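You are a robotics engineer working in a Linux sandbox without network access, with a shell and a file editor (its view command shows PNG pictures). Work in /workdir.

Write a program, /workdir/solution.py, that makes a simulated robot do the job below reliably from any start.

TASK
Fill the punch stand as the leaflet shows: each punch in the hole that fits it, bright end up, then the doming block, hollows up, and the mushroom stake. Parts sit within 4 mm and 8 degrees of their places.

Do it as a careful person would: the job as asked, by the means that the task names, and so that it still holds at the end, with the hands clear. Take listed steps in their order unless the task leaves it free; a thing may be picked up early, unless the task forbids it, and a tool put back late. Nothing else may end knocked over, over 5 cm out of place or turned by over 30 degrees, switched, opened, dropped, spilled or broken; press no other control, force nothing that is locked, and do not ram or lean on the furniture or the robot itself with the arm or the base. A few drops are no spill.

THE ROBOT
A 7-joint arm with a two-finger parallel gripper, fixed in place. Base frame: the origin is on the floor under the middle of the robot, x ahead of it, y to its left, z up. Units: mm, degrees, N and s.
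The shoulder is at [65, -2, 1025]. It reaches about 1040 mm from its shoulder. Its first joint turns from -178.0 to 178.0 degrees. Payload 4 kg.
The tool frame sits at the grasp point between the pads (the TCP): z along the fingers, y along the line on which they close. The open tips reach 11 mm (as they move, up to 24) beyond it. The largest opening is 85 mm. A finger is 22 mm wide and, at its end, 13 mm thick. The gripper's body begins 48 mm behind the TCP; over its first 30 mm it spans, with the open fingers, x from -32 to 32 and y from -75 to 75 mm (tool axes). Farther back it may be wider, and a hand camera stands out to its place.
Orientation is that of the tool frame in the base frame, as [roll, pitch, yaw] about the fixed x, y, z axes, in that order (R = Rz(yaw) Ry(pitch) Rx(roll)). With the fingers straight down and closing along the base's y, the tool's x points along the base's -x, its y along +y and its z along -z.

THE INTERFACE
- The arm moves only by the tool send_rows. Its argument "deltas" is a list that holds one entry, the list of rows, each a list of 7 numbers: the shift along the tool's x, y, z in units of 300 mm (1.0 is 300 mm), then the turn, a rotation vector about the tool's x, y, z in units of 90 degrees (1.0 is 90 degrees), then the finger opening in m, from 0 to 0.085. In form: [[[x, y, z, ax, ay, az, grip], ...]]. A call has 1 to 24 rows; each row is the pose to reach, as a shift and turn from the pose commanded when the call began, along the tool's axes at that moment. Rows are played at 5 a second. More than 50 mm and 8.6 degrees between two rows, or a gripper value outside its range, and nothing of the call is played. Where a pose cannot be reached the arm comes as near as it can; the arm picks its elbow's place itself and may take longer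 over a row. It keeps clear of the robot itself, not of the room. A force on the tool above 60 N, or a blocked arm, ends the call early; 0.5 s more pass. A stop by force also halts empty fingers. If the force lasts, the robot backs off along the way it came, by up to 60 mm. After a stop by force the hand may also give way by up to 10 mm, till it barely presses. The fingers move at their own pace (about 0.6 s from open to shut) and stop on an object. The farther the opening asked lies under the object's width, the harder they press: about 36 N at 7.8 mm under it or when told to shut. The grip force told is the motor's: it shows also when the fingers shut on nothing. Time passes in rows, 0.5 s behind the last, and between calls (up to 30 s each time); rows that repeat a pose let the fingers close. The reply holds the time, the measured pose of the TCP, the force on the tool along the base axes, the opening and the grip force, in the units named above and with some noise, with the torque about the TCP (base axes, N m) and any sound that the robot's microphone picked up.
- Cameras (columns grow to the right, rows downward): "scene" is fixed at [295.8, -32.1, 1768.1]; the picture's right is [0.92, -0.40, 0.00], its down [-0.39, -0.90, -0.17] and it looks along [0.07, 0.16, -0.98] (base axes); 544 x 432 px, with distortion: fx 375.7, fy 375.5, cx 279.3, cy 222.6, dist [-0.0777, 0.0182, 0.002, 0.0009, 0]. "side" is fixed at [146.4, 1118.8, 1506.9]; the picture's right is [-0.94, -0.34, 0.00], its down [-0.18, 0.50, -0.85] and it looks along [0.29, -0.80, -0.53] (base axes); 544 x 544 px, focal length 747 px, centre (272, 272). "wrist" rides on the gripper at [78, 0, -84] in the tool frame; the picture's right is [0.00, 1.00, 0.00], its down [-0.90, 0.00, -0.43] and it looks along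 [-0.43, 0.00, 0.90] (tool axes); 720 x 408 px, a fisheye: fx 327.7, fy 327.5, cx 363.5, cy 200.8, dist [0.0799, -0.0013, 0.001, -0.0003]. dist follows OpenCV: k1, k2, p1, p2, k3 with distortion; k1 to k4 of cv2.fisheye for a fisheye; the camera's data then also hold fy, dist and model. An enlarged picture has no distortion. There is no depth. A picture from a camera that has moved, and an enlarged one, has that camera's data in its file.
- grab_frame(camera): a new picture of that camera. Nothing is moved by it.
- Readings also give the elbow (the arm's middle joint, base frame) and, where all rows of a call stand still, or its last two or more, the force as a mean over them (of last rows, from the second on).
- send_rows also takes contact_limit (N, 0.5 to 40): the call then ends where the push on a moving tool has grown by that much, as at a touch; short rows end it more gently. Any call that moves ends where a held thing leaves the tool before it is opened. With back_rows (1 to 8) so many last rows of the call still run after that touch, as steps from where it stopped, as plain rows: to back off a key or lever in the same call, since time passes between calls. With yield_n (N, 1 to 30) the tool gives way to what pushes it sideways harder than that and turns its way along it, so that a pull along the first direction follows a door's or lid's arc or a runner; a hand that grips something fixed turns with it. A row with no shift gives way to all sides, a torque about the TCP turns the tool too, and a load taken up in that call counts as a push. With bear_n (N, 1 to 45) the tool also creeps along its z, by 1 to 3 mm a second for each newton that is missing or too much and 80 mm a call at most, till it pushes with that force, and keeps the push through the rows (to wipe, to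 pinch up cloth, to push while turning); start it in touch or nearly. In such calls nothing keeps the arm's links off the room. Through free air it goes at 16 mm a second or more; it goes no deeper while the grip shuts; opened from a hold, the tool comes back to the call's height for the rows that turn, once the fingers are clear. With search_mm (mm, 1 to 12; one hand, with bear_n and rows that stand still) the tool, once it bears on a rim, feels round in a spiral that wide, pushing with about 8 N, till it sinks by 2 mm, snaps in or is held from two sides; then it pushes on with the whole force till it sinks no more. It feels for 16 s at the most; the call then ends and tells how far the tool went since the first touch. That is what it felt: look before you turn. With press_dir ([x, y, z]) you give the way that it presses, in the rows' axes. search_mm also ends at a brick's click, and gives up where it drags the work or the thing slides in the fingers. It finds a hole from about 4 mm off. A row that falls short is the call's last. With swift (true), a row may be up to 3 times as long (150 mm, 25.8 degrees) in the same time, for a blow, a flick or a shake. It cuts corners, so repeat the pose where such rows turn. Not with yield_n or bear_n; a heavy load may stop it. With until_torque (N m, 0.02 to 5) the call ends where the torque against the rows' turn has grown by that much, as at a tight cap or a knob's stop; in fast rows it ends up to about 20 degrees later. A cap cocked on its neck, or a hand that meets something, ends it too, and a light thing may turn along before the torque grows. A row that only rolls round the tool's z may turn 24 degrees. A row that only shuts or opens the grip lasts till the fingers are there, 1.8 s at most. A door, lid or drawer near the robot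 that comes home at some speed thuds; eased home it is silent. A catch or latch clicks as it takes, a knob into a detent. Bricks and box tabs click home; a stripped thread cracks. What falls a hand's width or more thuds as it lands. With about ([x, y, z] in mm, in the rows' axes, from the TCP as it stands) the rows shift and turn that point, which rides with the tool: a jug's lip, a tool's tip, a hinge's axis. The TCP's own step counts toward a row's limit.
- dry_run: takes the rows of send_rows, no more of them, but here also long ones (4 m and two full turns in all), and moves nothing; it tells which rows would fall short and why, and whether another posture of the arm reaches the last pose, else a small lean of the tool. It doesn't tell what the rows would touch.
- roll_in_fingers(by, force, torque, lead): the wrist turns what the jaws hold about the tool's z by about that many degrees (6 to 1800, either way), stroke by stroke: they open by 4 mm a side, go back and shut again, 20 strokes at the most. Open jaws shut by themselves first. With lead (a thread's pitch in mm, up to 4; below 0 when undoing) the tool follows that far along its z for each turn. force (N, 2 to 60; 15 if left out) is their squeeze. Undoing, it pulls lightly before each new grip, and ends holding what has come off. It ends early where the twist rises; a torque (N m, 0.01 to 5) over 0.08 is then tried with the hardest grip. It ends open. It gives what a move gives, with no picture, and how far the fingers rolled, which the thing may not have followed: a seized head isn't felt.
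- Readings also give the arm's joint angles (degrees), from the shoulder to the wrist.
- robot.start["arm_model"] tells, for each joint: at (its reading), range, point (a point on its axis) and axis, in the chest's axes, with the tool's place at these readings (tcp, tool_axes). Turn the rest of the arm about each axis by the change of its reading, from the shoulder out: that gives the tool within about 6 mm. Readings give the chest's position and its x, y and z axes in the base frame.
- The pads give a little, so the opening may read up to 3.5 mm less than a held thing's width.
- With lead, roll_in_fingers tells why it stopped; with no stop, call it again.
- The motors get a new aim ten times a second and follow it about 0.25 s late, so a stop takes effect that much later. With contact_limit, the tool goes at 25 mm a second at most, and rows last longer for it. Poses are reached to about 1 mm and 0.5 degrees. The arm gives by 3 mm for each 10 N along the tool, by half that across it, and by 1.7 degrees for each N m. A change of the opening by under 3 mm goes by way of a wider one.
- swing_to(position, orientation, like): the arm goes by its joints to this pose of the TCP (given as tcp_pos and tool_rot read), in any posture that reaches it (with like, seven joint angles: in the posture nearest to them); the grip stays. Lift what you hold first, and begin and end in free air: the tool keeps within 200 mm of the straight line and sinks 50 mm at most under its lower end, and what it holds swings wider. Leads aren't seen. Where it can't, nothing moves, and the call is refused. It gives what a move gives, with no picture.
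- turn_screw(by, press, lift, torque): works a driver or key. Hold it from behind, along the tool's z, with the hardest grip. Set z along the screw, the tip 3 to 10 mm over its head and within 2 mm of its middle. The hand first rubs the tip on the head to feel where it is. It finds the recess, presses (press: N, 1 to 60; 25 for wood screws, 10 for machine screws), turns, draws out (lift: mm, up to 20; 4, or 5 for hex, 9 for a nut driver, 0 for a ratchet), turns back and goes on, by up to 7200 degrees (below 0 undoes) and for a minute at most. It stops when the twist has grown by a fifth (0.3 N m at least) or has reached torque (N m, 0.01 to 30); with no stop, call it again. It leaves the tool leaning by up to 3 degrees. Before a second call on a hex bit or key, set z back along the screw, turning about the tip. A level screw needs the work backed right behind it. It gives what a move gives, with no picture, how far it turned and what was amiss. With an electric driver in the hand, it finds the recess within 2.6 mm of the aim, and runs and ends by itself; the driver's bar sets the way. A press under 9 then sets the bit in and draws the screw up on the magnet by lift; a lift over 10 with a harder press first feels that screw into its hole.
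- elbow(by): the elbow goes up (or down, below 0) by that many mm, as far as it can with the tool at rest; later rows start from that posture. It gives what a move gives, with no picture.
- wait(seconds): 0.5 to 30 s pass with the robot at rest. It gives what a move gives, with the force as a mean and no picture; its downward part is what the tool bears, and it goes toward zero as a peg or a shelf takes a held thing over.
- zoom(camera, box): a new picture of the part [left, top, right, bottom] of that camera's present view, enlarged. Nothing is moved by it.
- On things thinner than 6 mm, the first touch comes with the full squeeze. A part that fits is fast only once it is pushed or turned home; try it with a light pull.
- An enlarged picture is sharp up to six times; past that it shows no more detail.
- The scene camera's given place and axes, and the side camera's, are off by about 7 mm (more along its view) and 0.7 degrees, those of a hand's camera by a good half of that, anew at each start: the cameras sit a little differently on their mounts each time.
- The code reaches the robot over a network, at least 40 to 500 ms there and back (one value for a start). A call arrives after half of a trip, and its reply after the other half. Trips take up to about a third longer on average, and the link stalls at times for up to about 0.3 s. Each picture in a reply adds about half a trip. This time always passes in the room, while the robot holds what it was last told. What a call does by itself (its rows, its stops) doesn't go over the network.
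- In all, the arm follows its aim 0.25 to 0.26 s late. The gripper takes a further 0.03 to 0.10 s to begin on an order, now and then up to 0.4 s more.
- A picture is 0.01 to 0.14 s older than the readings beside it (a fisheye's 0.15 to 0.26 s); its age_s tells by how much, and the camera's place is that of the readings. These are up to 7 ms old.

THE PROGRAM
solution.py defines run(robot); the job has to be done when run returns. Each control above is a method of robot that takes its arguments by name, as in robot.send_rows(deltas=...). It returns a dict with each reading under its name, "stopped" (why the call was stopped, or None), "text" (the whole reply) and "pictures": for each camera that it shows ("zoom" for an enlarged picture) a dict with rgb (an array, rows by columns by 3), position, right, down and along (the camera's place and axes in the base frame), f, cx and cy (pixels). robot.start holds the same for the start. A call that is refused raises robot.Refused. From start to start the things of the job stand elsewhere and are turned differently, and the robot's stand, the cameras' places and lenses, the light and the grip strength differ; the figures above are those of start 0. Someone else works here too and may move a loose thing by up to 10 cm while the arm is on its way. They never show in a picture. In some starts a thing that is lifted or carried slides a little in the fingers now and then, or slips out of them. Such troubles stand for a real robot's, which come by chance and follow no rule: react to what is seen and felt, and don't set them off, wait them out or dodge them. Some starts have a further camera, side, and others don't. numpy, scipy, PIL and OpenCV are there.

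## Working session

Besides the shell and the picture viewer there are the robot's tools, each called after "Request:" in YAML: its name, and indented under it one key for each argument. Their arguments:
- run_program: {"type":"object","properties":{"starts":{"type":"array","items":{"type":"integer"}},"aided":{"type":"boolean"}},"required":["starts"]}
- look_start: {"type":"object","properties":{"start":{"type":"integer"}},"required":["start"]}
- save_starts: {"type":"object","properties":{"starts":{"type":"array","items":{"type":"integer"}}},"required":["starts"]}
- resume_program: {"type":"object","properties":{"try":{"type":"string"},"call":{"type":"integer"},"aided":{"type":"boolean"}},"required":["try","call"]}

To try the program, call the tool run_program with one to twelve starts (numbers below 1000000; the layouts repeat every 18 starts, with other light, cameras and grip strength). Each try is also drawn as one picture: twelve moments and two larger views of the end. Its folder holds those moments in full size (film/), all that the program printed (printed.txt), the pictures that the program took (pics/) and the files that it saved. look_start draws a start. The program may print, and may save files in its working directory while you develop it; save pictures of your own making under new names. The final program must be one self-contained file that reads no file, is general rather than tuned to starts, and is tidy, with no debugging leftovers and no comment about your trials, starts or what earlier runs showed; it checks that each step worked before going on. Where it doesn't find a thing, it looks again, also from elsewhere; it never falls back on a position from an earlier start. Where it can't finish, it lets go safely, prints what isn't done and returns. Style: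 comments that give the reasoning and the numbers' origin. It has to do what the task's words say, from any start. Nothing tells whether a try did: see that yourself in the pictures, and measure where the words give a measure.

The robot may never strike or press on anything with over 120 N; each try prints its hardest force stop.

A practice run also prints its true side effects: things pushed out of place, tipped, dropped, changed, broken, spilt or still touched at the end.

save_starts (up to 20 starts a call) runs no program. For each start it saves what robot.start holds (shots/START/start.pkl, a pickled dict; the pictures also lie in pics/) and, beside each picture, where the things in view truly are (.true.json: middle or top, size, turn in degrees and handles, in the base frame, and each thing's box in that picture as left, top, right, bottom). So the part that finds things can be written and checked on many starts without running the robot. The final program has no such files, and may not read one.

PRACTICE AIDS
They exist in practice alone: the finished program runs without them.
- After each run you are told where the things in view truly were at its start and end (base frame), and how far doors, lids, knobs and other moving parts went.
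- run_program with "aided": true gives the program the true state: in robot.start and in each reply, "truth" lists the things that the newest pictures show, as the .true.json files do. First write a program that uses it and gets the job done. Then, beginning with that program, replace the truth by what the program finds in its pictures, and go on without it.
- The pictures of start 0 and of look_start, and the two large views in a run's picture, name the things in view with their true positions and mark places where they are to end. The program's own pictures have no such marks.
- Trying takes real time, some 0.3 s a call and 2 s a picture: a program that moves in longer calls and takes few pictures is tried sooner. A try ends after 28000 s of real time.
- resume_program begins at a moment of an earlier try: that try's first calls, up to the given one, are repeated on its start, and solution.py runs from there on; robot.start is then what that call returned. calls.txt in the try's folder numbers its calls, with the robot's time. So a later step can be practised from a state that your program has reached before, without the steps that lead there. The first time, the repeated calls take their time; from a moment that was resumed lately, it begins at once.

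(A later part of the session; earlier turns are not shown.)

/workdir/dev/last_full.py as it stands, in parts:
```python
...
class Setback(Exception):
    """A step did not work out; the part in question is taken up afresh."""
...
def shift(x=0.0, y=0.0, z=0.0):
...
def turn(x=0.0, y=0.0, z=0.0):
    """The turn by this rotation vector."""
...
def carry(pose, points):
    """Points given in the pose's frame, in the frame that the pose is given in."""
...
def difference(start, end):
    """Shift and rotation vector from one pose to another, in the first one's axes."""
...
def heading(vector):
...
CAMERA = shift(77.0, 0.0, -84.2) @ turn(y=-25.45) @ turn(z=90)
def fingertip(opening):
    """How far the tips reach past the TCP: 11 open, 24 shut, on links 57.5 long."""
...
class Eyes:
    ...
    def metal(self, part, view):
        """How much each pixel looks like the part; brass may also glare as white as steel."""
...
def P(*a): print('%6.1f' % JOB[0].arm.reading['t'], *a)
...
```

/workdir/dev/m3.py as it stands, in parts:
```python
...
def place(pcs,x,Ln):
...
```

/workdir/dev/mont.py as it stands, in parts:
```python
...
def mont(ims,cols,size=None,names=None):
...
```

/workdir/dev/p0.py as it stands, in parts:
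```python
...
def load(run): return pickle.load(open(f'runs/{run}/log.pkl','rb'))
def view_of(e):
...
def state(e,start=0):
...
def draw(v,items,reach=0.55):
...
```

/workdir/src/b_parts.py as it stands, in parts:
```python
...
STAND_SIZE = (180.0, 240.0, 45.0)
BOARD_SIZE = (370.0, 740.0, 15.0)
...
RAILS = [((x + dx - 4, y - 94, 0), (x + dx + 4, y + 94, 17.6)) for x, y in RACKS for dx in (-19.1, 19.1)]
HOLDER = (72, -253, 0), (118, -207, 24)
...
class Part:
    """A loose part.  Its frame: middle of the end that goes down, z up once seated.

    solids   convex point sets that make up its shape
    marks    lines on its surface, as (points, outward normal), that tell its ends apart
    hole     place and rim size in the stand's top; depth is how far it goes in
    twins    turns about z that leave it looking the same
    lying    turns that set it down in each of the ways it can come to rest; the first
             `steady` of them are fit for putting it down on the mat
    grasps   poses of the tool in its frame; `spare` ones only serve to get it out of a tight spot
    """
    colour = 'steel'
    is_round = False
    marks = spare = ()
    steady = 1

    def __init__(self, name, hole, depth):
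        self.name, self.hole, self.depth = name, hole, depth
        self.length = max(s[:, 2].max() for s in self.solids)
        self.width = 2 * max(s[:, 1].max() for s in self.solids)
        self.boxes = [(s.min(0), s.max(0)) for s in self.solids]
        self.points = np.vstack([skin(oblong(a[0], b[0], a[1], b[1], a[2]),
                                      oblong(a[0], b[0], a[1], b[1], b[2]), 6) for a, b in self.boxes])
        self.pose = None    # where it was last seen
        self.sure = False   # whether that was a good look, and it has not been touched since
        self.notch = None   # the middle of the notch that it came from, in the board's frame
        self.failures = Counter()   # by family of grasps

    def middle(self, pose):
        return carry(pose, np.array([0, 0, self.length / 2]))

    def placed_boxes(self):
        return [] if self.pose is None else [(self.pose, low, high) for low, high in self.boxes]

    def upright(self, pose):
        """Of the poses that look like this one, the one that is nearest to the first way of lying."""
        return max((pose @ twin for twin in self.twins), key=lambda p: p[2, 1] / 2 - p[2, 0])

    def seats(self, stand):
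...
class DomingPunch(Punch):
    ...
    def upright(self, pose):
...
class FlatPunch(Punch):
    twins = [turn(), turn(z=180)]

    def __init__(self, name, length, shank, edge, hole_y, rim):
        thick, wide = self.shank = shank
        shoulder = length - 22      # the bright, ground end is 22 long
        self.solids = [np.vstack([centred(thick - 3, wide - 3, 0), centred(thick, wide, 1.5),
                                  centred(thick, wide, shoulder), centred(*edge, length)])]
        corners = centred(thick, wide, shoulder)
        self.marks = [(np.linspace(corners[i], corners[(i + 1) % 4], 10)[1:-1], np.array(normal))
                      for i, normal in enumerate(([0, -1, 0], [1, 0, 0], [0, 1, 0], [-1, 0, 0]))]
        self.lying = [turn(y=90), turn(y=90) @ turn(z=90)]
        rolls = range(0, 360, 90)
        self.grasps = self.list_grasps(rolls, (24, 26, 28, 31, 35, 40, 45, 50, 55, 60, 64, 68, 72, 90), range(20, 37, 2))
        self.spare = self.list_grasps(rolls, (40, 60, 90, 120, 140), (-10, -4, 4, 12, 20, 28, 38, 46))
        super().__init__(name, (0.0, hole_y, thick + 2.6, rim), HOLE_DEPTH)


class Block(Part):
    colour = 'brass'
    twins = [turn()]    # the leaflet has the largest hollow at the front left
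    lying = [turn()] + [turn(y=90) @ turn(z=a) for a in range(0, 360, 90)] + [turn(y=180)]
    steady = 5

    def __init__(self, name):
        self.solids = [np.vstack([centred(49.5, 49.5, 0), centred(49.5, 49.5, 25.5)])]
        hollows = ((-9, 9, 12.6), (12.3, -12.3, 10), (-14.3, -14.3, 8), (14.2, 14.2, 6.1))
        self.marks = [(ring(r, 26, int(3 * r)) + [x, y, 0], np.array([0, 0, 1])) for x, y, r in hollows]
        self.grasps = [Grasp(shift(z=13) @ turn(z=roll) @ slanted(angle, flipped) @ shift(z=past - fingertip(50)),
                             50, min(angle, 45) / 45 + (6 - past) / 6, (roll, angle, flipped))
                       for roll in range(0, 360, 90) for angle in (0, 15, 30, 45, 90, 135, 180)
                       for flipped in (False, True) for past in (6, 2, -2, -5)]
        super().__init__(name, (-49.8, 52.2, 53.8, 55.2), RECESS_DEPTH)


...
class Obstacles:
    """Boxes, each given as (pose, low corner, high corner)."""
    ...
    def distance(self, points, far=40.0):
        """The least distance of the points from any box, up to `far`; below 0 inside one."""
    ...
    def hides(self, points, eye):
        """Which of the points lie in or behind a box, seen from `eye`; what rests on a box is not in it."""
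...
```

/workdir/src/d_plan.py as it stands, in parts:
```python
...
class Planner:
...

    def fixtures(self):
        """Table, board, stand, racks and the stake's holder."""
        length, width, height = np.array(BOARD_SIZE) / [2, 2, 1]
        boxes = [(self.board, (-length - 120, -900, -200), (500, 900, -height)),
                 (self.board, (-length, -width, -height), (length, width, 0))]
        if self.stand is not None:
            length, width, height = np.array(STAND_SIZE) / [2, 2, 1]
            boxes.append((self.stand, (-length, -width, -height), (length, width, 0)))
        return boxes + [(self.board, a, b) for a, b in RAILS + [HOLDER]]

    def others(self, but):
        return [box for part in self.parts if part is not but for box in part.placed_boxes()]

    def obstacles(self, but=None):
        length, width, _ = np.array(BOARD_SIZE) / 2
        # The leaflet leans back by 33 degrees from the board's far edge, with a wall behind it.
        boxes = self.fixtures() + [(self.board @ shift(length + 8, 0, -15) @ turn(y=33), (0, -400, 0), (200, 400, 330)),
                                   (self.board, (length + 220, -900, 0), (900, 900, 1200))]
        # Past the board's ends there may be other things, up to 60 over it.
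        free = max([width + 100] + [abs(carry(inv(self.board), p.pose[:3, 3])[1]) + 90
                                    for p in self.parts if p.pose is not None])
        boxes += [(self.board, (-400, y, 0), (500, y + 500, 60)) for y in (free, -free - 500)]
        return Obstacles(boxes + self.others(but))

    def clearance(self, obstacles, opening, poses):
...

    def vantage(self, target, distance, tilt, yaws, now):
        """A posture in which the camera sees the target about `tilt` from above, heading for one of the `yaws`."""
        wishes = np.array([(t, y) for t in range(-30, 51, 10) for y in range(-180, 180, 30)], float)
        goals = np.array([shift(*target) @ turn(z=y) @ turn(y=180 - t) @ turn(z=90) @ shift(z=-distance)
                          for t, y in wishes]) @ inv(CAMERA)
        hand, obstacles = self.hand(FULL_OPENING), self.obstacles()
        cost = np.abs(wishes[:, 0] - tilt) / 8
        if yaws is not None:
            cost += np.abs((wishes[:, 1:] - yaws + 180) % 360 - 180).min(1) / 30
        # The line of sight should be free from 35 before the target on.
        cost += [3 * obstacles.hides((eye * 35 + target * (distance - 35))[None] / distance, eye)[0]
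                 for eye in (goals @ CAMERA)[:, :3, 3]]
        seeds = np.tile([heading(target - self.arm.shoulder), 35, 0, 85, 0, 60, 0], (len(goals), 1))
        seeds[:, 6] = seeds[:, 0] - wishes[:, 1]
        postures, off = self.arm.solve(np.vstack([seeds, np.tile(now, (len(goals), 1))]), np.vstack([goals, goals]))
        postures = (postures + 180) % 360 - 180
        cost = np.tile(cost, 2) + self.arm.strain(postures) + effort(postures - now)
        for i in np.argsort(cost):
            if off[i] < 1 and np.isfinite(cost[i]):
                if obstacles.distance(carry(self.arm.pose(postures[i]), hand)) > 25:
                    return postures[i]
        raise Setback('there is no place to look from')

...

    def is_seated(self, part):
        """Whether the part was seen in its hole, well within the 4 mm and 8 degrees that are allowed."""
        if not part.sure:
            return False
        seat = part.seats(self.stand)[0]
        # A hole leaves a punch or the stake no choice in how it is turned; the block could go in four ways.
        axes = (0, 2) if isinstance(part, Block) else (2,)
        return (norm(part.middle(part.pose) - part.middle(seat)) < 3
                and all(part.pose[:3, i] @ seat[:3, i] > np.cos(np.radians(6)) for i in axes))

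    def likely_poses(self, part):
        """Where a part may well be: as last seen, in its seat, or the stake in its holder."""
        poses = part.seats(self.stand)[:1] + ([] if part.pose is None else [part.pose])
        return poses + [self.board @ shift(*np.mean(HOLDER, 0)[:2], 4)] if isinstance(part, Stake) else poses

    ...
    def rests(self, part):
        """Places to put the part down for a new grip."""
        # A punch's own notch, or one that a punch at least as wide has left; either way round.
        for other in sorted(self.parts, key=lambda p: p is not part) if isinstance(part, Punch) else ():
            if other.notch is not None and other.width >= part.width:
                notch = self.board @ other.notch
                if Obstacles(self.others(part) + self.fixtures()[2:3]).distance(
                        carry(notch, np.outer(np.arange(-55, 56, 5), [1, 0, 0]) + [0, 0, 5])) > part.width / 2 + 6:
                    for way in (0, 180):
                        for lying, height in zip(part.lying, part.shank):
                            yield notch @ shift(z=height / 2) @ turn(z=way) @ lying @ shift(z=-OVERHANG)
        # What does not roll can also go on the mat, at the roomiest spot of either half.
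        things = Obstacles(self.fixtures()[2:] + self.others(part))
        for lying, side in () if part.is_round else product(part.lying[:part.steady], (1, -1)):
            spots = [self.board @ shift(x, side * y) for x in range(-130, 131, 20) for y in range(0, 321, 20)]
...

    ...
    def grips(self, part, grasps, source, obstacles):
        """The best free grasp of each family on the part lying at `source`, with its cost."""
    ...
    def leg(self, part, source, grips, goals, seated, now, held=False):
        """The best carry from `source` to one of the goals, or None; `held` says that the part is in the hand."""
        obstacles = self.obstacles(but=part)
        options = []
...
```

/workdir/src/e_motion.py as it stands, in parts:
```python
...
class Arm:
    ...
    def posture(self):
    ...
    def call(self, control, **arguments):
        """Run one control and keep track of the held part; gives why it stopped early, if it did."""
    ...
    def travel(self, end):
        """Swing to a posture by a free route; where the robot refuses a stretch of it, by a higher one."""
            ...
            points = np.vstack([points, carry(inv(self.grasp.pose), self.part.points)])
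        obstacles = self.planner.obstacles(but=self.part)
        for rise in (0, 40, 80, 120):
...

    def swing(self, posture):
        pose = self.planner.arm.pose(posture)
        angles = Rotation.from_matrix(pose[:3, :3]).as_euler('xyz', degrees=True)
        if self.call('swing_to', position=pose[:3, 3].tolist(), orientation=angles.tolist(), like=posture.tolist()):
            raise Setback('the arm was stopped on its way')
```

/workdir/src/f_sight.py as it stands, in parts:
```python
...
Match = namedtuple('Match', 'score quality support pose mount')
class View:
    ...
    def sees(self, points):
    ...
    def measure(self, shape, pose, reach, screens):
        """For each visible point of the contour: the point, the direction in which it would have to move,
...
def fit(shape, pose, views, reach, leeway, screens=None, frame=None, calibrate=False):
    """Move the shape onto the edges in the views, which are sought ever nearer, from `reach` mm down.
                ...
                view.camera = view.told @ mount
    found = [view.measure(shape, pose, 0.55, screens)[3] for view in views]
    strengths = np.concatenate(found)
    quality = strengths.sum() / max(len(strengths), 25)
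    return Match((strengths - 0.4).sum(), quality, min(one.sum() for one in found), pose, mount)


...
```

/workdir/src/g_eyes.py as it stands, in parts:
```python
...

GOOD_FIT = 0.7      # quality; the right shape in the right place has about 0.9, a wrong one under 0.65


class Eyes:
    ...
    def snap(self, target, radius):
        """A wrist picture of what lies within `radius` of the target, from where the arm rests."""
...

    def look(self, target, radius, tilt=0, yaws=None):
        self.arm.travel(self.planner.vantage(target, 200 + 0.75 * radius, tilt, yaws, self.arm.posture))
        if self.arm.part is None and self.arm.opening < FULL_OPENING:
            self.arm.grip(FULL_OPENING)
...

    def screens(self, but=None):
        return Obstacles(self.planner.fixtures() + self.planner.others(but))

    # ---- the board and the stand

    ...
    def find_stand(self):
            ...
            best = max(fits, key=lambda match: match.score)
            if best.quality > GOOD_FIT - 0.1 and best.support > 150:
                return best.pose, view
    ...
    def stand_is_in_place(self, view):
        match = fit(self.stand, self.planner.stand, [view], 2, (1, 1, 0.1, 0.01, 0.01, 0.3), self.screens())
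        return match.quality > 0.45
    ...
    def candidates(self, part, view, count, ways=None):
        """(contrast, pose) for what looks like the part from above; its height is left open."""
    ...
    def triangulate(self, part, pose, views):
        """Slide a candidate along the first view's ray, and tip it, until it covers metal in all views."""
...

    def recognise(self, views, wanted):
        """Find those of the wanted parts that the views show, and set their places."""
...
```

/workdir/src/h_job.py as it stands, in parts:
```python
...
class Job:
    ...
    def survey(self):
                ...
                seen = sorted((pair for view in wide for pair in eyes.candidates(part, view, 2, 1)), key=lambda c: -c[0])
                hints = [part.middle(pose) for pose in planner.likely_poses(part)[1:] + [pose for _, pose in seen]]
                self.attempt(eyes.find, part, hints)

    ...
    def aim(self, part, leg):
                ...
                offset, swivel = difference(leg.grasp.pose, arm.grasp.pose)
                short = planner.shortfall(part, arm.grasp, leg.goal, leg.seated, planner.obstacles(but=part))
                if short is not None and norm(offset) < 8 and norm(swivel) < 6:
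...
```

View /workdir/v/a.png

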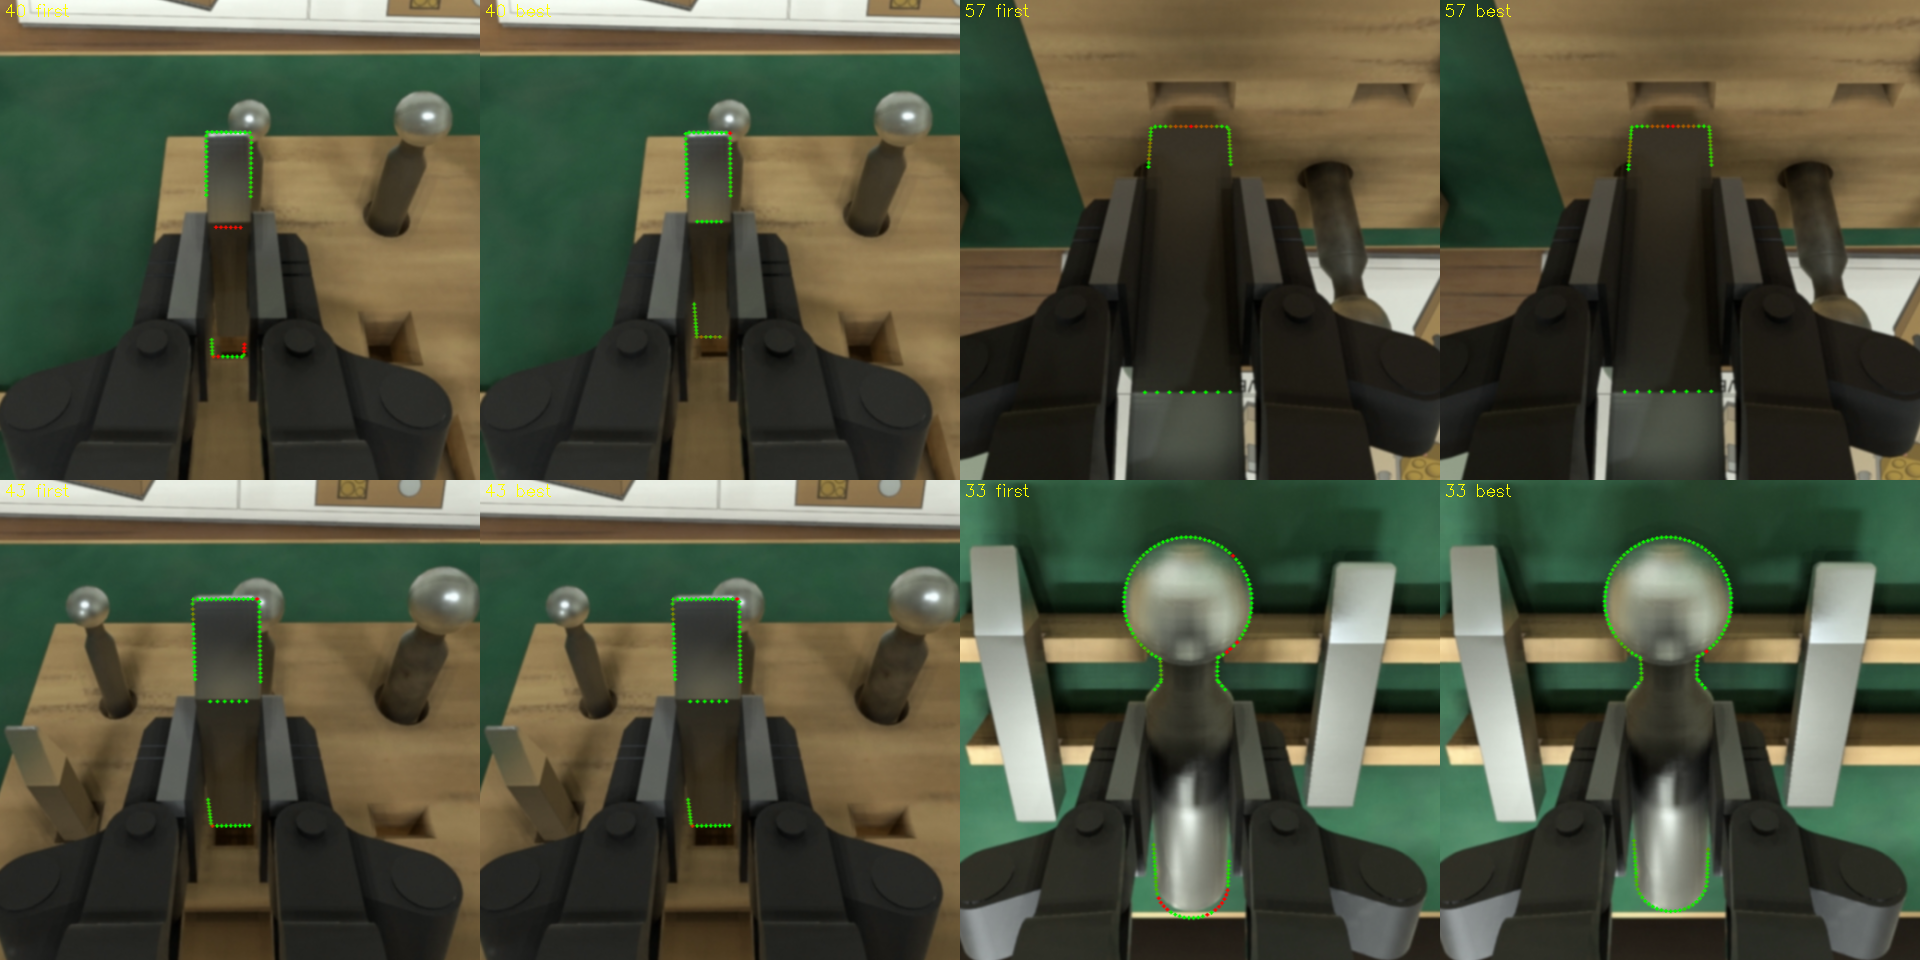

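```bash
cd /workdir && mkdir -p bak && cp -r src bak/src_1230 && python3 - <<'E'
import re
def sub(f,a,b,n=1):
    s=open(f).read(); assert s.count(a)>=1,(f,a); assert n!=1 or s.count(a)==1,(f,a,s.count(a)); open(f,'w').write(s.replace(a,b))
B='src/b_parts.py'
sub(B,"""    twins    turns about z that leave it looking the same
""","""    twins    turns about z that leave it looking the same
    doubles  turns about its middle that leave its outline much the same, though it then lies differently
""")
sub(B,"    marks = spare = ()\n","    marks = spare = doubles = ()\n")
sub(B,"""        self.failures = Counter()   # by family of grasps
""","""        self.failures = Counter()   # by family of grasps
        self.misses = 0     # searches of the whole bench that have not found it
""")
sub(B,"""    def middle(self, pose):
        return carry(pose, np.array([0, 0, self.length / 2]))
""","""    def middle(self, pose):
        return carry(pose, np.array([0, 0, self.length / 2]))

    def is_near(self, pose, other, distance, angle):
        offset, swivel = difference(*(one @ shift(z=self.length / 2) for one in (pose, other)))
        return norm(offset) < distance and norm(swivel) < angle

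    def look_alikes(self, pose):
        return [pose @ shift(z=self.length / 2) @ double @ shift(z=-self.length / 2) for double in self.doubles]
""")
sub(B,"""    twins = [turn(), turn(z=180)]
""","""    twins = [turn(), turn(z=180)]
    doubles = [turn(x=180), turn(z=90), turn(x=180) @ turn(z=90)]
""")
sub(B,"""    twins = [turn()]    # the leaflet has the largest hollow at the front left
""","""    twins = [turn()]    # the leaflet has the largest hollow at the front left
    doubles = [turn(z=90), turn(z=180), turn(z=270)]
""")
F='src/f_sight.py'
sub(F,"""    found = [view.measure(shape, pose, 0.55, screens)[3] for view in views]
    strengths = np.concatenate(found)
    quality = strengths.sum() / max(len(strengths), 25)
    return Match((strengths - 0.4).sum(), quality, min(one.sum() for one in found), pose, mount)
""","""    found = [view.measure(shape, pose, 0.55, screens) for view in views]
    strengths = np.concatenate([one[3] for one in found])
    # Edges across the shape count threefold: its long ones would also match a rail, or itself end for end.
    ways = np.vstack([one[1] @ view.camera[:3, :3].T for one, view in zip(found, views)])
    weights = 1 + 2 * (ways @ pose[:3, 2] / norm(ways, axis=1)) ** 2
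    quality = weights @ strengths / max(weights.sum(), 30)
    return Match(weights @ (strengths - 0.4), quality, min(one[3].sum() for one in found), pose, mount)
""")
D='src/d_plan.py'
sub(D,'''    def fixtures(self):
        """Table, board, stand, racks and the stake's holder."""
        length, width, height = np.array(BOARD_SIZE) / [2, 2, 1]
        boxes = [(self.board, (-length - 120, -900, -200), (500, 900, -height)),
                 (self.board, (-length, -width, -height), (length, width, 0))]
        if self.stand is not None:
            length, width, height = np.array(STAND_SIZE) / [2, 2, 1]
            boxes.append((self.stand, (-length, -width, -height), (length, width, 0)))
        return boxes + [(self.board, a, b) for a, b in RAILS + [HOLDER]]

    def others(self, but):
        return [box for part in self.parts if part is not but for box in part.placed_boxes()]

    def obstacles(self, but=None):
        length, width, _ = np.array(BOARD_SIZE) / 2
        # The leaflet leans back by 33 degrees from the board's far edge, with a wall behind it.
        boxes = self.fixtures() + [(self.board @ shift(length + 8, 0, -15) @ turn(y=33), (0, -400, 0), (200, 400, 330)),
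                                   (self.board, (length + 220, -900, 0), (900, 900, 1200))]
        # Past the board's ends there may be other things, up to 60 over it.
        free = max([width + 100] + [abs(carry(inv(self.board), p.pose[:3, 3])[1]) + 90
                                    for p in self.parts if p.pose is not None])
        boxes += [(self.board, (-400, y, 0), (500, y + 500, 60)) for y in (free, -free - 500)]
        return Obstacles(boxes + self.others(but))
''','''    def bench(self):
        """The table, the board, the leaflet that leans back by 33 degrees from its far edge, and the wall behind."""
        length, width, height = np.array(BOARD_SIZE) / [2, 2, 1]
        return [(self.board, (-length - 120, -900, -200), (500, 900, -height)),
                (self.board, (-length, -width, -height), (length, width, 0)),
                (self.board @ shift(length + 8, 0, -height) @ turn(y=33), (0, -400, 0), (200, 400, 330)),
                (self.board, (length + 220, -900, 0), (900, 900, 1200))]

    def racks(self):
        return [(self.board, low, high) for low, high in RAILS + [HOLDER]]

    def loose(self, *but):
        """The stand and the parts."""
        length, width, height = np.array(STAND_SIZE) / [2, 2, 1]
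        boxes = [] if self.stand is None else [(self.stand, (-length, -width, -height), (length, width, 0))]
        return boxes + [box for part in self.parts if part not in but for box in part.placed_boxes()]

    def screens(self, *but):
        """What may hide something from the camera."""
        return Obstacles(self.bench() + self.racks() + self.loose(*but))

    def obstacles(self, *but):
        """What the hand must keep off.  Past the board's ends there may be other things, up to 60 over it."""
        free = max([BOARD_SIZE[1] / 2 + 100] + [abs(carry(inv(self.board), part.pose[:3, 3])[1]) + 90
                                                for part in self.parts if part.pose is not None])
        beyond = [(self.board, (-400, y, 0), (500, y + 500, 60)) for y in (free, -free - 500)]
        return Obstacles(self.bench() + self.racks() + self.loose(*but) + beyond)
''')
sub(D,"Obstacles(self.others(part) + self.fixtures()[2:3])","Obstacles(self.loose(part))")
sub(D,"Obstacles(self.fixtures()[2:] + self.others(part))","Obstacles(self.racks() + self.loose(part))")
sub(D,"self.obstacles(but=part)","self.obstacles(part)",0)
sub(D,'''    def vantage(self, target, distance, tilt, yaws, now):
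        """A posture in which the camera sees the target about `tilt` from above, heading for one of the `yaws`."""
''','''    def vantage(self, target, distance, tilt, yaws, now, earlier=None):
        """A posture in which the camera sees the target about `tilt` from above, heading for one of the `yaws`.

        If an `earlier` place of the camera is given, it is to be well apart from that, so that depth shows.
        """
''')
sub(D,'''        # The line of sight should be free from 35 before the target on.
        cost += [3 * obstacles.hides((eye * 35 + target * (distance - 35))[None] / distance, eye)[0]
                 for eye in (goals @ CAMERA)[:, :3, 3]]
''','''        eyes = (goals @ CAMERA)[:, :3, 3]
        if earlier is not None:
            cost += 30 * np.maximum(0, 0.5 - norm(eyes - earlier, axis=1) / distance)
        # The line of sight should be free from 35 before the target on.
        cost += [3 * obstacles.hides((eye * 35 + target * (distance - 35))[None] / distance, eye)[0] for eye in eyes]
''')
sub(D,'''    def is_seated(self, part):
        """Whether the part was seen in its hole, well within the 4 mm and 8 degrees that are allowed."""
        if not part.sure:
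            return False
        seat = part.seats(self.stand)[0]
        # A hole leaves a punch or the stake no choice in how it is turned; the block could go in four ways.
        axes = (0, 2) if isinstance(part, Block) else (2,)
        return (norm(part.middle(part.pose) - part.middle(seat)) < 3
                and all(part.pose[:3, i] @ seat[:3, i] > np.cos(np.radians(6)) for i in axes))

    def likely_poses(self, part):
        """Where a part may well be: as last seen, in its seat, or the stake in its holder."""
        poses = part.seats(self.stand)[:1] + ([] if part.pose is None else [part.pose])
''','''    def is_seat(self, part, pose):
        """Whether this pose is in the part's hole, well within the 4 mm and 8 degrees that are allowed."""
        seat = part.seats(self.stand)[0]
        x, y, z = part.middle(pose) - part.middle(seat)
        # A hole leaves a punch or the stake no choice in how it is turned; the block could go in four ways.
        axes = (0, 2) if isinstance(part, Block) else (2,)
        # Nothing gets deeper than the hole's bottom, so a lower reading is the camera's error.
        return (np.hypot(x, y) < 3 and -6 < z < 3
                and all(pose[:3, i] @ seat[:3, i] > np.cos(np.radians(6)) for i in axes))

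    def is_seated(self, part):
        return part.sure and self.is_seat(part, part.pose)

    def likely_poses(self, part):
        """Where a part may well be: in its seat, stuck halfway there, as last seen, or the stake in its holder."""
        poses = [shift(z=part.depth * share) @ part.seats(self.stand)[0] for share in (0, 0.3, 0.6)]
        poses += [] if part.pose is None else [part.pose]
''')
s=open(D).read().rstrip('\n')+'''

    def blockers(self, part):
        """The parts near this one, first those without which it could be gripped, then by distance."""
        def rank(other):
            freed = self.grips(part, [*part.grasps, *part.spare], part.pose, self.obstacles(part, other))
            return not freed, gaps[other]

        gaps = {other: Obstacles(other.placed_boxes()).distance(carry(part.pose, part.points), 50)
                for other in self.parts if other is not part and other.sure}
        return sorted((other for other in gaps if gaps[other] < 50), key=rank)


'''
open(D,'w').write(s)
M='src/e_motion.py'
sub(M,"self.planner.obstacles(but=self.part)","self.planner.obstacles(self.part)")
sub(M,'''    def swing(self, posture):
        pose = self.planner.arm.pose(posture)
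        angles = Rotation.from_matrix(pose[:3, :3]).as_euler('xyz', degrees=True)
        if self.call('swing_to', position=pose[:3, 3].tolist(), orientation=angles.tolist(), like=posture.tolist()):
            raise Setback('the arm was stopped on its way')
''','''    def swing(self, posture, halvings=3):
        """Go to a posture by the joints.  Where the robot finds no way for the whole stretch, it may for its halves."""
        pose = self.planner.arm.pose(posture)
        angles = Rotation.from_matrix(pose[:3, :3]).as_euler('xyz', degrees=True)
        try:
            if self.call('swing_to', position=pose[:3, 3].tolist(), orientation=angles.tolist(), like=posture.tolist()):
                raise Setback('the arm was stopped on its way')
        except Refusal:
            if not halvings:
                raise
            self.swing((self.posture + posture) / 2, halvings - 1)
            self.swing(posture, halvings - 1)
''')
G='src/g_eyes.py'
sub(G,'''GOOD_FIT = 0.7      # quality; the right shape in the right place has about 0.9, a wrong one under 0.65
''','''# Qualities.  The right shape in the right place has 0.8 to 0.9 and a wrong one under 0.65; but bright steel
# that mirrors the wood round it has weak edges, so less is asked of a part that is just where it is expected.
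GOOD_FIT, FAIR_FIT = 0.7, 0.58
''')
sub(G,'''    def look(self, target, radius, tilt=0, yaws=None):
        self.arm.travel(self.planner.vantage(target, 200 + 0.75 * radius, tilt, yaws, self.arm.posture))
''','''    def look(self, target, radius, tilt=0, yaws=None, earlier=None):
        self.arm.travel(self.planner.vantage(target, 200 + 0.75 * radius, tilt, yaws, self.arm.posture, earlier))
''')
sub(G,'''    def screens(self, but=None):
        return Obstacles(self.planner.fixtures() + self.planner.others(but))

''','')
sub(G,"GOOD_FIT - 0.1","FAIR_FIT",0)
sub(G,"(1, 1, 0.1, 0.01, 0.01, 0.3), self.screens())","(1, 1, 0.1, 0.01, 0.01, 0.3), self.planner.screens())")
s=open(G).read(); i=s.index("    def recognise(")
s=s[:i]+'''    def sightings(self, part, views):
        """Fits of the part that are good enough to be true."""
        screens, found = self.planner.screens(part), []
        for guess, reach in product(self.planner.likely_poses(part), (1.5, 4)):
            if views[0].sees(part.middle(guess)[None])[0]:
                match = fit(part, guess, views, reach, [reach] * 6, screens)
                # Where the pictures cannot tell two poses apart, the expected one wins.
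                if match.quality > FAIR_FIT and part.is_near(match.pose, guess, 3.5, 5):
                    found.append(match._replace(score=match.score + 15))
                elif match.quality > GOOD_FIT:
                    found.append(match)
        others = []
        if not any(match.quality > 0.78 and match.support > 20 for match in found):
            others = [fit(part, self.triangulate(part, pose, views), views, 4, (5, 5, 5, 6, 6, 9), screens)
                      for _, pose in self.candidates(part, views[0], 3)]
        # The best fits may still have it end for end, or a quarter turn off.
        others += [fit(part, pose, views, reach, (3, 3, 3, 3, 3, 3), screens)
                   for match in sorted(found + others, key=lambda match: -match.score)[:2]
                   for pose in part.look_alikes(match.pose) + [match.pose] for reach in (1.5, 3)]
        return [match for match in found + [m for m in others if m.quality > GOOD_FIT] if match.score > 45]

    def recognise(self, views, wanted):
        """Find those of the wanted parts that the views show, and set their places."""
        planner, found = self.planner, []
        fits = [(match, part) for part in wanted for match in self.sightings(part, views)]
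        for match, part in sorted(fits, key=lambda pair: -pair[0].score):
            taken = [p.middle(p.pose) for p in planner.parts if p in found or p.sure and p is not part]
            if part not in found and all(norm(part.middle(match.pose) - place) > 10 for place in taken):
                # Outside its hole, its height is only known if both views show it well.
                part.pose, part.sure = part.upright(match.pose), match.support > 20 or planner.is_seat(part, match.pose)
                found.append(part)
        return found

    def inspect(self, target, wanted, radius=120, yaws=None):
        """Look at a place from above and from the side; gives the wanted parts that are there."""
        above = self.look(target, radius)
        return self.recognise([above, self.look(target, radius, 35, yaws, above.camera[:3, 3])], wanted)

    def find(self, part, hints=()):
        """Look for the part at the hints, then where it was last, then all over the bench (twice at the most)."""
        board, part.sure = self.planner.board, False
        likely = list(hints) + ([] if part.pose is None else [part.middle(part.pose)]) or [board[:3, 3]]
        spots = [*product((-90, 100), range(-450, 451, 180)), *product([-240], (-360, -180, 180, 360))]
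        everywhere = [carry(board, np.array([x, y, 0])) for x, y in spots if part.misses < 2]
        done = []
        for target in likely + sorted(everywhere, key=lambda place: norm(place[:2] - likely[0][:2])):
            if any(norm(target[:2] - place) < 50 for place in done):
                continue
            wanted = [other for other in self.planner.parts if not other.sure]
            if part in self.inspect(np.array([*target[:2], board[2, 3] + 25]), wanted, 140 if done else 120):
                # If it showed only at the edge of a view, or half hidden: go right over it, and look from its sides.
                for yaw in (90, -90):
                    if not part.sure:
                        self.inspect(part.middle(part.pose), [part], 100, [heading(part.pose[:3, 2]) + yaw])
                if part.sure:
                    return
            done.append(target[:2])
        part.misses += 1
        raise Setback('it cannot be found')

    def confirm(self, part, leniency=1):
        """Whether a picture from where the hand is shows the part as it is thought to lie."""
        view, screens = self.snap(part.middle(part.pose), 62), self.planner.screens(part)
        return any(match.quality > GOOD_FIT / leniency and part.is_near(match.pose, part.pose, 2.5 * leniency, 4 * leniency)
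                   for match in (fit(part, part.pose, [view], reach, [reach / 2] * 6, screens) for reach in (1.5, 3)))

    def measure_grasp(self, view):
        """The grasp as it is now.  Between the pads a part can slide along the tool's x and z, and swing about y."""
        part, grasp, pads = self.arm.part, self.arm.grasp, self.arm.pose @ shift(z=fingertip(self.arm.width) - 9)
        screens = self.planner.screens(part)
        # Most likely it sits as it was gripped; that fit gets a head start, as the hole's edges lie close behind it.
        best = fit(part, part.pose, [view], 1.5, (1, 0.5, 1, 0.7, 1, 1), screens, pads)
        best = best._replace(score=best.score + 8)
        for x, z, swing in product((0, -5, 5), (0, -5, 5, 10), (0, -10, 10, -22, 22, -36, 36)) if best.quality < 0.8 else ():
            guess = pads @ shift(x, 0, z) @ turn(y=swing) @ inv(pads) @ part.pose
            rough = fit(part, guess, [view], 4, (3, 0.5, 3, 0.7, 5, 1.5), screens, pads)
            best = max(best, rough, key=lambda match: match.score)
        # Seen end on, a slim punch shows too little; it is then taken to sit as it was gripped.
        return grasp._replace(pose=inv(best.pose) @ self.arm.pose) if best.quality > FAIR_FIT else grasp


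'''
open(G,'w').write(s)
H='src/h_job.py'
sub(H,"planner.obstacles(but=part)","planner.obstacles(part)")
sub(H,"""                hints = [part.middle(pose) for pose in planner.likely_poses(part)[1:] + [pose for _, pose in seen]]
""","""                hints = [part.middle(pose) for pose in planner.likely_poses(part)[3:] + [pose for _, pose in seen]]
""")
E
cat > dev/r1.py <<'E'
# replay recognise calls
exec(open('dev/p0.py').read())
for run in sys.argv[1:]:
    L=load(run); i=0
    while i<len(L)-1:
        if L[i]['tag']!='inspect': i+=1; continue
        e=L[i+1]; parts,P,E=state(e); views=[view_of(L[i]),view_of(e)]; T={t['name']:t for x in (L[i],e) for t in x['truth']}
        wanted=[p for p in parts if not p.sure]
        if i<10: wanted=[p for p in wanted if isinstance(p,Punch)]
        if not any(p.name in T for p in wanted) and i>60 and i%8: i+=2; continue
        got={}; old=E.sightings
        def sg(p,v): got[p]=old(p,v); return got[p]
        E.sightings=sg; t=time.time(); found=E.recognise(views,wanted)
        print(run,i,round(time.time()-t),'s')
        for p in wanted:
            ms=sorted(got[p],key=lambda m:-m.score); t=T.get(p.name)
            if p in found:
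                rest=[m for m in ms if not any(p.is_near(m.pose@w,ms[0].pose,6,15) for w in p.twins)]
                print('   ',p.name[:10],round(ms[0].score),round(ms[0].quality,2),round(ms[0].support),'next',[(round(m.score),round(float(m.quality),2)) for m in rest[:1]],p.sure,'seat' if P.is_seated(p) else '',(p.middle(p.pose)-t['centre'],round(heading(p.pose[:3,2])-90-t['yaw'])%360 if 45<t['tilt']<135 else 'tilt %d'%t['tilt']) if t else 'NOT IN VIEW')
            elif t and norm(np.array(t['centre'][:2])-views[0].target[:2])<130: print('   ',p.name[:10],'MISSED',t['centre'],t['tilt'])
        i+=2
E
export OMP_NUM_THREADS=1 OPENBLAS_NUM_THREADS=1; (python3 dev/r1.py 008_start22 > v/r22.txt 2>&1 &) ; timeout 500 python3 dev/r1.py 008_start18 > v/r18.txt 2>&1; head -70 v/r22.txt; head -60 v/r18.txt
```

```text
008_start22 7 17 s
    small domi 132 0.77 106 next [] True  (array([-0.3, -0.3, -0.1]), 0)
    big doming 149 0.73 120 next [] True  (array([-0. ,  0.2, -0.6]), 0)
    wide liner 213 0.89 133 next [(142, 0.74)] True  (array([-0.1,  0.2,  0.2]), 0)
    slim plani 203 0.9 126 next [] True  (array([0.5, 0. , 0.1]), 0)
008_start22 9 8 s
    tiny domin 123 0.76 104 next [] True  (array([-0.1,  0.3, -0.5]), 0)
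    medium dom 155 0.78 117 next [] True  (array([ 0. , -0. , -0.6]), 0)
    narrow lin 181 0.9 112 next [(150, 0.84)] True  (array([0.2, 0.5, 0. ]), 0)
    broad plan 228 0.89 133 next [] True  (array([-0.3,  0.3,  0.2]), 0)
008_start22 11 17 s
    doming blo 290 0.86 202 next [(170, 0.92)] True  (array([-0.2,  0.4, -0.6]), 'tilt 0')
008_start22 13 0 s
    mushroom s 135 0.79 97 next [] True  (array([-0.4,  0.4, -0.4]), 'tilt 0')
008_start22 20 0 s
    small domi 151 0.78 108 next [] True  (array([-0.3,  0. , -0.1]), 0)
008_start22 27 0 s
    medium dom 164 0.79 109 next [] True  (array([ 0.3, -0.4,  0. ]), 0)
008_start22 34 0 s
    big doming 193 0.78 126 next [] True  (array([ 0.2,  0.6, -0.4]), 0)
008_start22 46 3 s
    slim plani MISSED [386.0, 328.0, 798.0] 90
008_start22 48 3 s
008_start22 50 2 s
008_start22 54 1 s
    broad plan 216 0.83 121 next [(135, 0.72)] True  (array([ 0.2, -0.3, -0.3]), 0)
008_start22 59 3 s
    tiny domin 89 0.88 42 next [] True seat (array([ 0.3,  0.6, -0. ]), 'tilt 0')
    small domi 86 0.86 32 next [] True seat (array([-0.3,  0.6, -0.5]), 'tilt 0')
    medium dom 87 0.83 37 next [] True seat (array([-0.5, -0.6, -0.7]), 'tilt 0')
    big doming 97 0.8 53 next [] True seat (array([ 0.5, -0.7, -0.6]), 'tilt 0')
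    narrow lin 84 0.83 41 next [] True seat (array([ 0.3, -0.1,  0.1]), 'tilt 0')
    wide liner 81 0.84 31 next [] True seat (array([-0.2,  0.7, -0.8]), 'tilt 0')
    broad plan 85 0.79 65 next [] True seat (array([-0.1,  0.1, -1. ]), 'tilt 0')
008_start22 61 1 s
    broad plan 81 0.81 53 next [] True seat (array([-0.2,  0.7, -1. ]), 'tilt 0')
008_start22 63 4 s
    tiny domin 88 0.91 43 next [] True seat (array([0.2, 0.5, 0.1]), 'tilt 0')
    small domi 70 0.77 32 next [] True seat (array([-1.1, -1.8,  0.1]), 'tilt 0')
    medium dom 65 0.77 33 next [] True seat (array([-0.3, -0.2, -1. ]), 'tilt 0')
    big doming 78 0.79 56 next [] True seat (array([ 0.5, -0.4, -1. ]), 'tilt 0')
    narrow lin 70 0.82 42 next [(49, 0.66)] True seat (array([ 0.4, -0. ,  0.1]), 'tilt 0')
    wide liner 76 0.85 32 next [(51, 0.66)] True seat (array([-0.3,  0.6, -0.4]), 'tilt 0')
    broad plan 88 0.86 65 next [(57, 0.66)] True seat (array([-0. ,  0.5, -1.6]), 'tilt 0')
008_start22 65 5 s
    tiny domin 87 0.91 43 next [] True seat (array([ 0.6,  0.7, -0. ]), 'tilt 0')
    small domi 62 0.74 28 next [] True seat (array([ 0.1, -1.5,  0.2]), 'tilt 0')
    medium dom 66 0.8 33 next [] True seat (array([-0.2, -0.3, -0.7]), 'tilt 0')
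    big doming 60 0.7 49 next [] True seat (array([ 0.6, -0.5, -0.9]), 'tilt 0')
    narrow lin 73 0.78 41 next [] True seat (array([ 0.5, -0.3,  0.8]), 'tilt 0')
    wide liner 82 0.88 32 next [] True seat (array([-0.2,  0.7, -0.4]), 'tilt 0')
    broad plan 89 0.91 63 next [] True seat (array([ 0. ,  0.6, -1.8]), 'tilt 0')
008_start22 67 0 s
    big doming 117 0.87 70 next [] True seat (array([ 0.5, -0.4, -0.2]), 'tilt 0')
008_start22 71 1 s
    doming blo 281 0.86 214 next [] True  (array([ 0.4, -0.4, -0.2]), 'tilt 0')
008_start22 76 1 s
    doming blo 253 0.79 166 next [] True seat (array([-0.4,  0.3, -0.4]), 'tilt 0')
008_start22 81 9 s
    tiny domin 89 0.9 42 next [] True seat (array([-0.1, -0.1,  0.1]), 'tilt 0')
    small domi 91 0.88 34 next [] True seat (array([-0.7,  0.3, -0.4]), 'tilt 0')
    medium dom 83 0.79 36 next [] True seat (array([ 0.6, -0.5, -0.5]), 'tilt 0')
    big doming 110 0.83 55 next [] True seat (array([ 0.5, -0.5, -0.5]), 'tilt 0')
    narrow lin 87 0.84 40 next [(56, 0.74)] True seat (array([ 0.3, -0.2,  0.1]), 'tilt 0')
    wide liner 89 0.87 34 next [(47, 0.71)] True seat (array([-0.5,  0.1, -0.6]), 'tilt 0')
    broad plan 100 0.86 66 next [(51, 0.8)] True seat (array([ 0. ,  0.9, -0.9]), 'tilt 0')
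    doming blo 244 0.88 159 next [] True seat (array([-0.6,  0.5, -0.9]), 'tilt 0')
    mushroom s 85 0.66 71 next [] True seat (array([ 0.5, -0. , -1. ]), 'tilt 0')
008_start22 83 5 s
    mushroom s 116 0.75 77 next [] True seat (array([ 0.9, -0.1, -1.5]), 'tilt 0')
```

```bash
cd /workdir && sleep 45; head -70 v/r18.txt; cat > dev/p5.py <<'E'
exec(open('dev/p0.py').read())
L=load('008_start22'); ims=[]
parts,P,E=state(L[15])
for i in (7,8): ims.append(draw(view_of(L[i]),[(p,p.pose,P.screens(p)) for p in parts]))
parts,P,E=state(L[47]); part=parts[6]
for i in (46,47):
    v=view_of(L[i]); ims.append(draw(v,[(part,p) for c,p in (E.candidates(part,v,3) if i==46 else [])])); 
    m=(E.metal(part,v)*255).astype(np.uint8); ims.append(np.dstack([m]*3))
cv2.imwrite('v/a.png',mont(ims,3,660,[7,8,46,'m',47,'m']))
E
export OMP_NUM_THREADS=1 OPENBLAS_NUM_THREADS=1; python3 dev/p5.py
```

```text
(no output)
```

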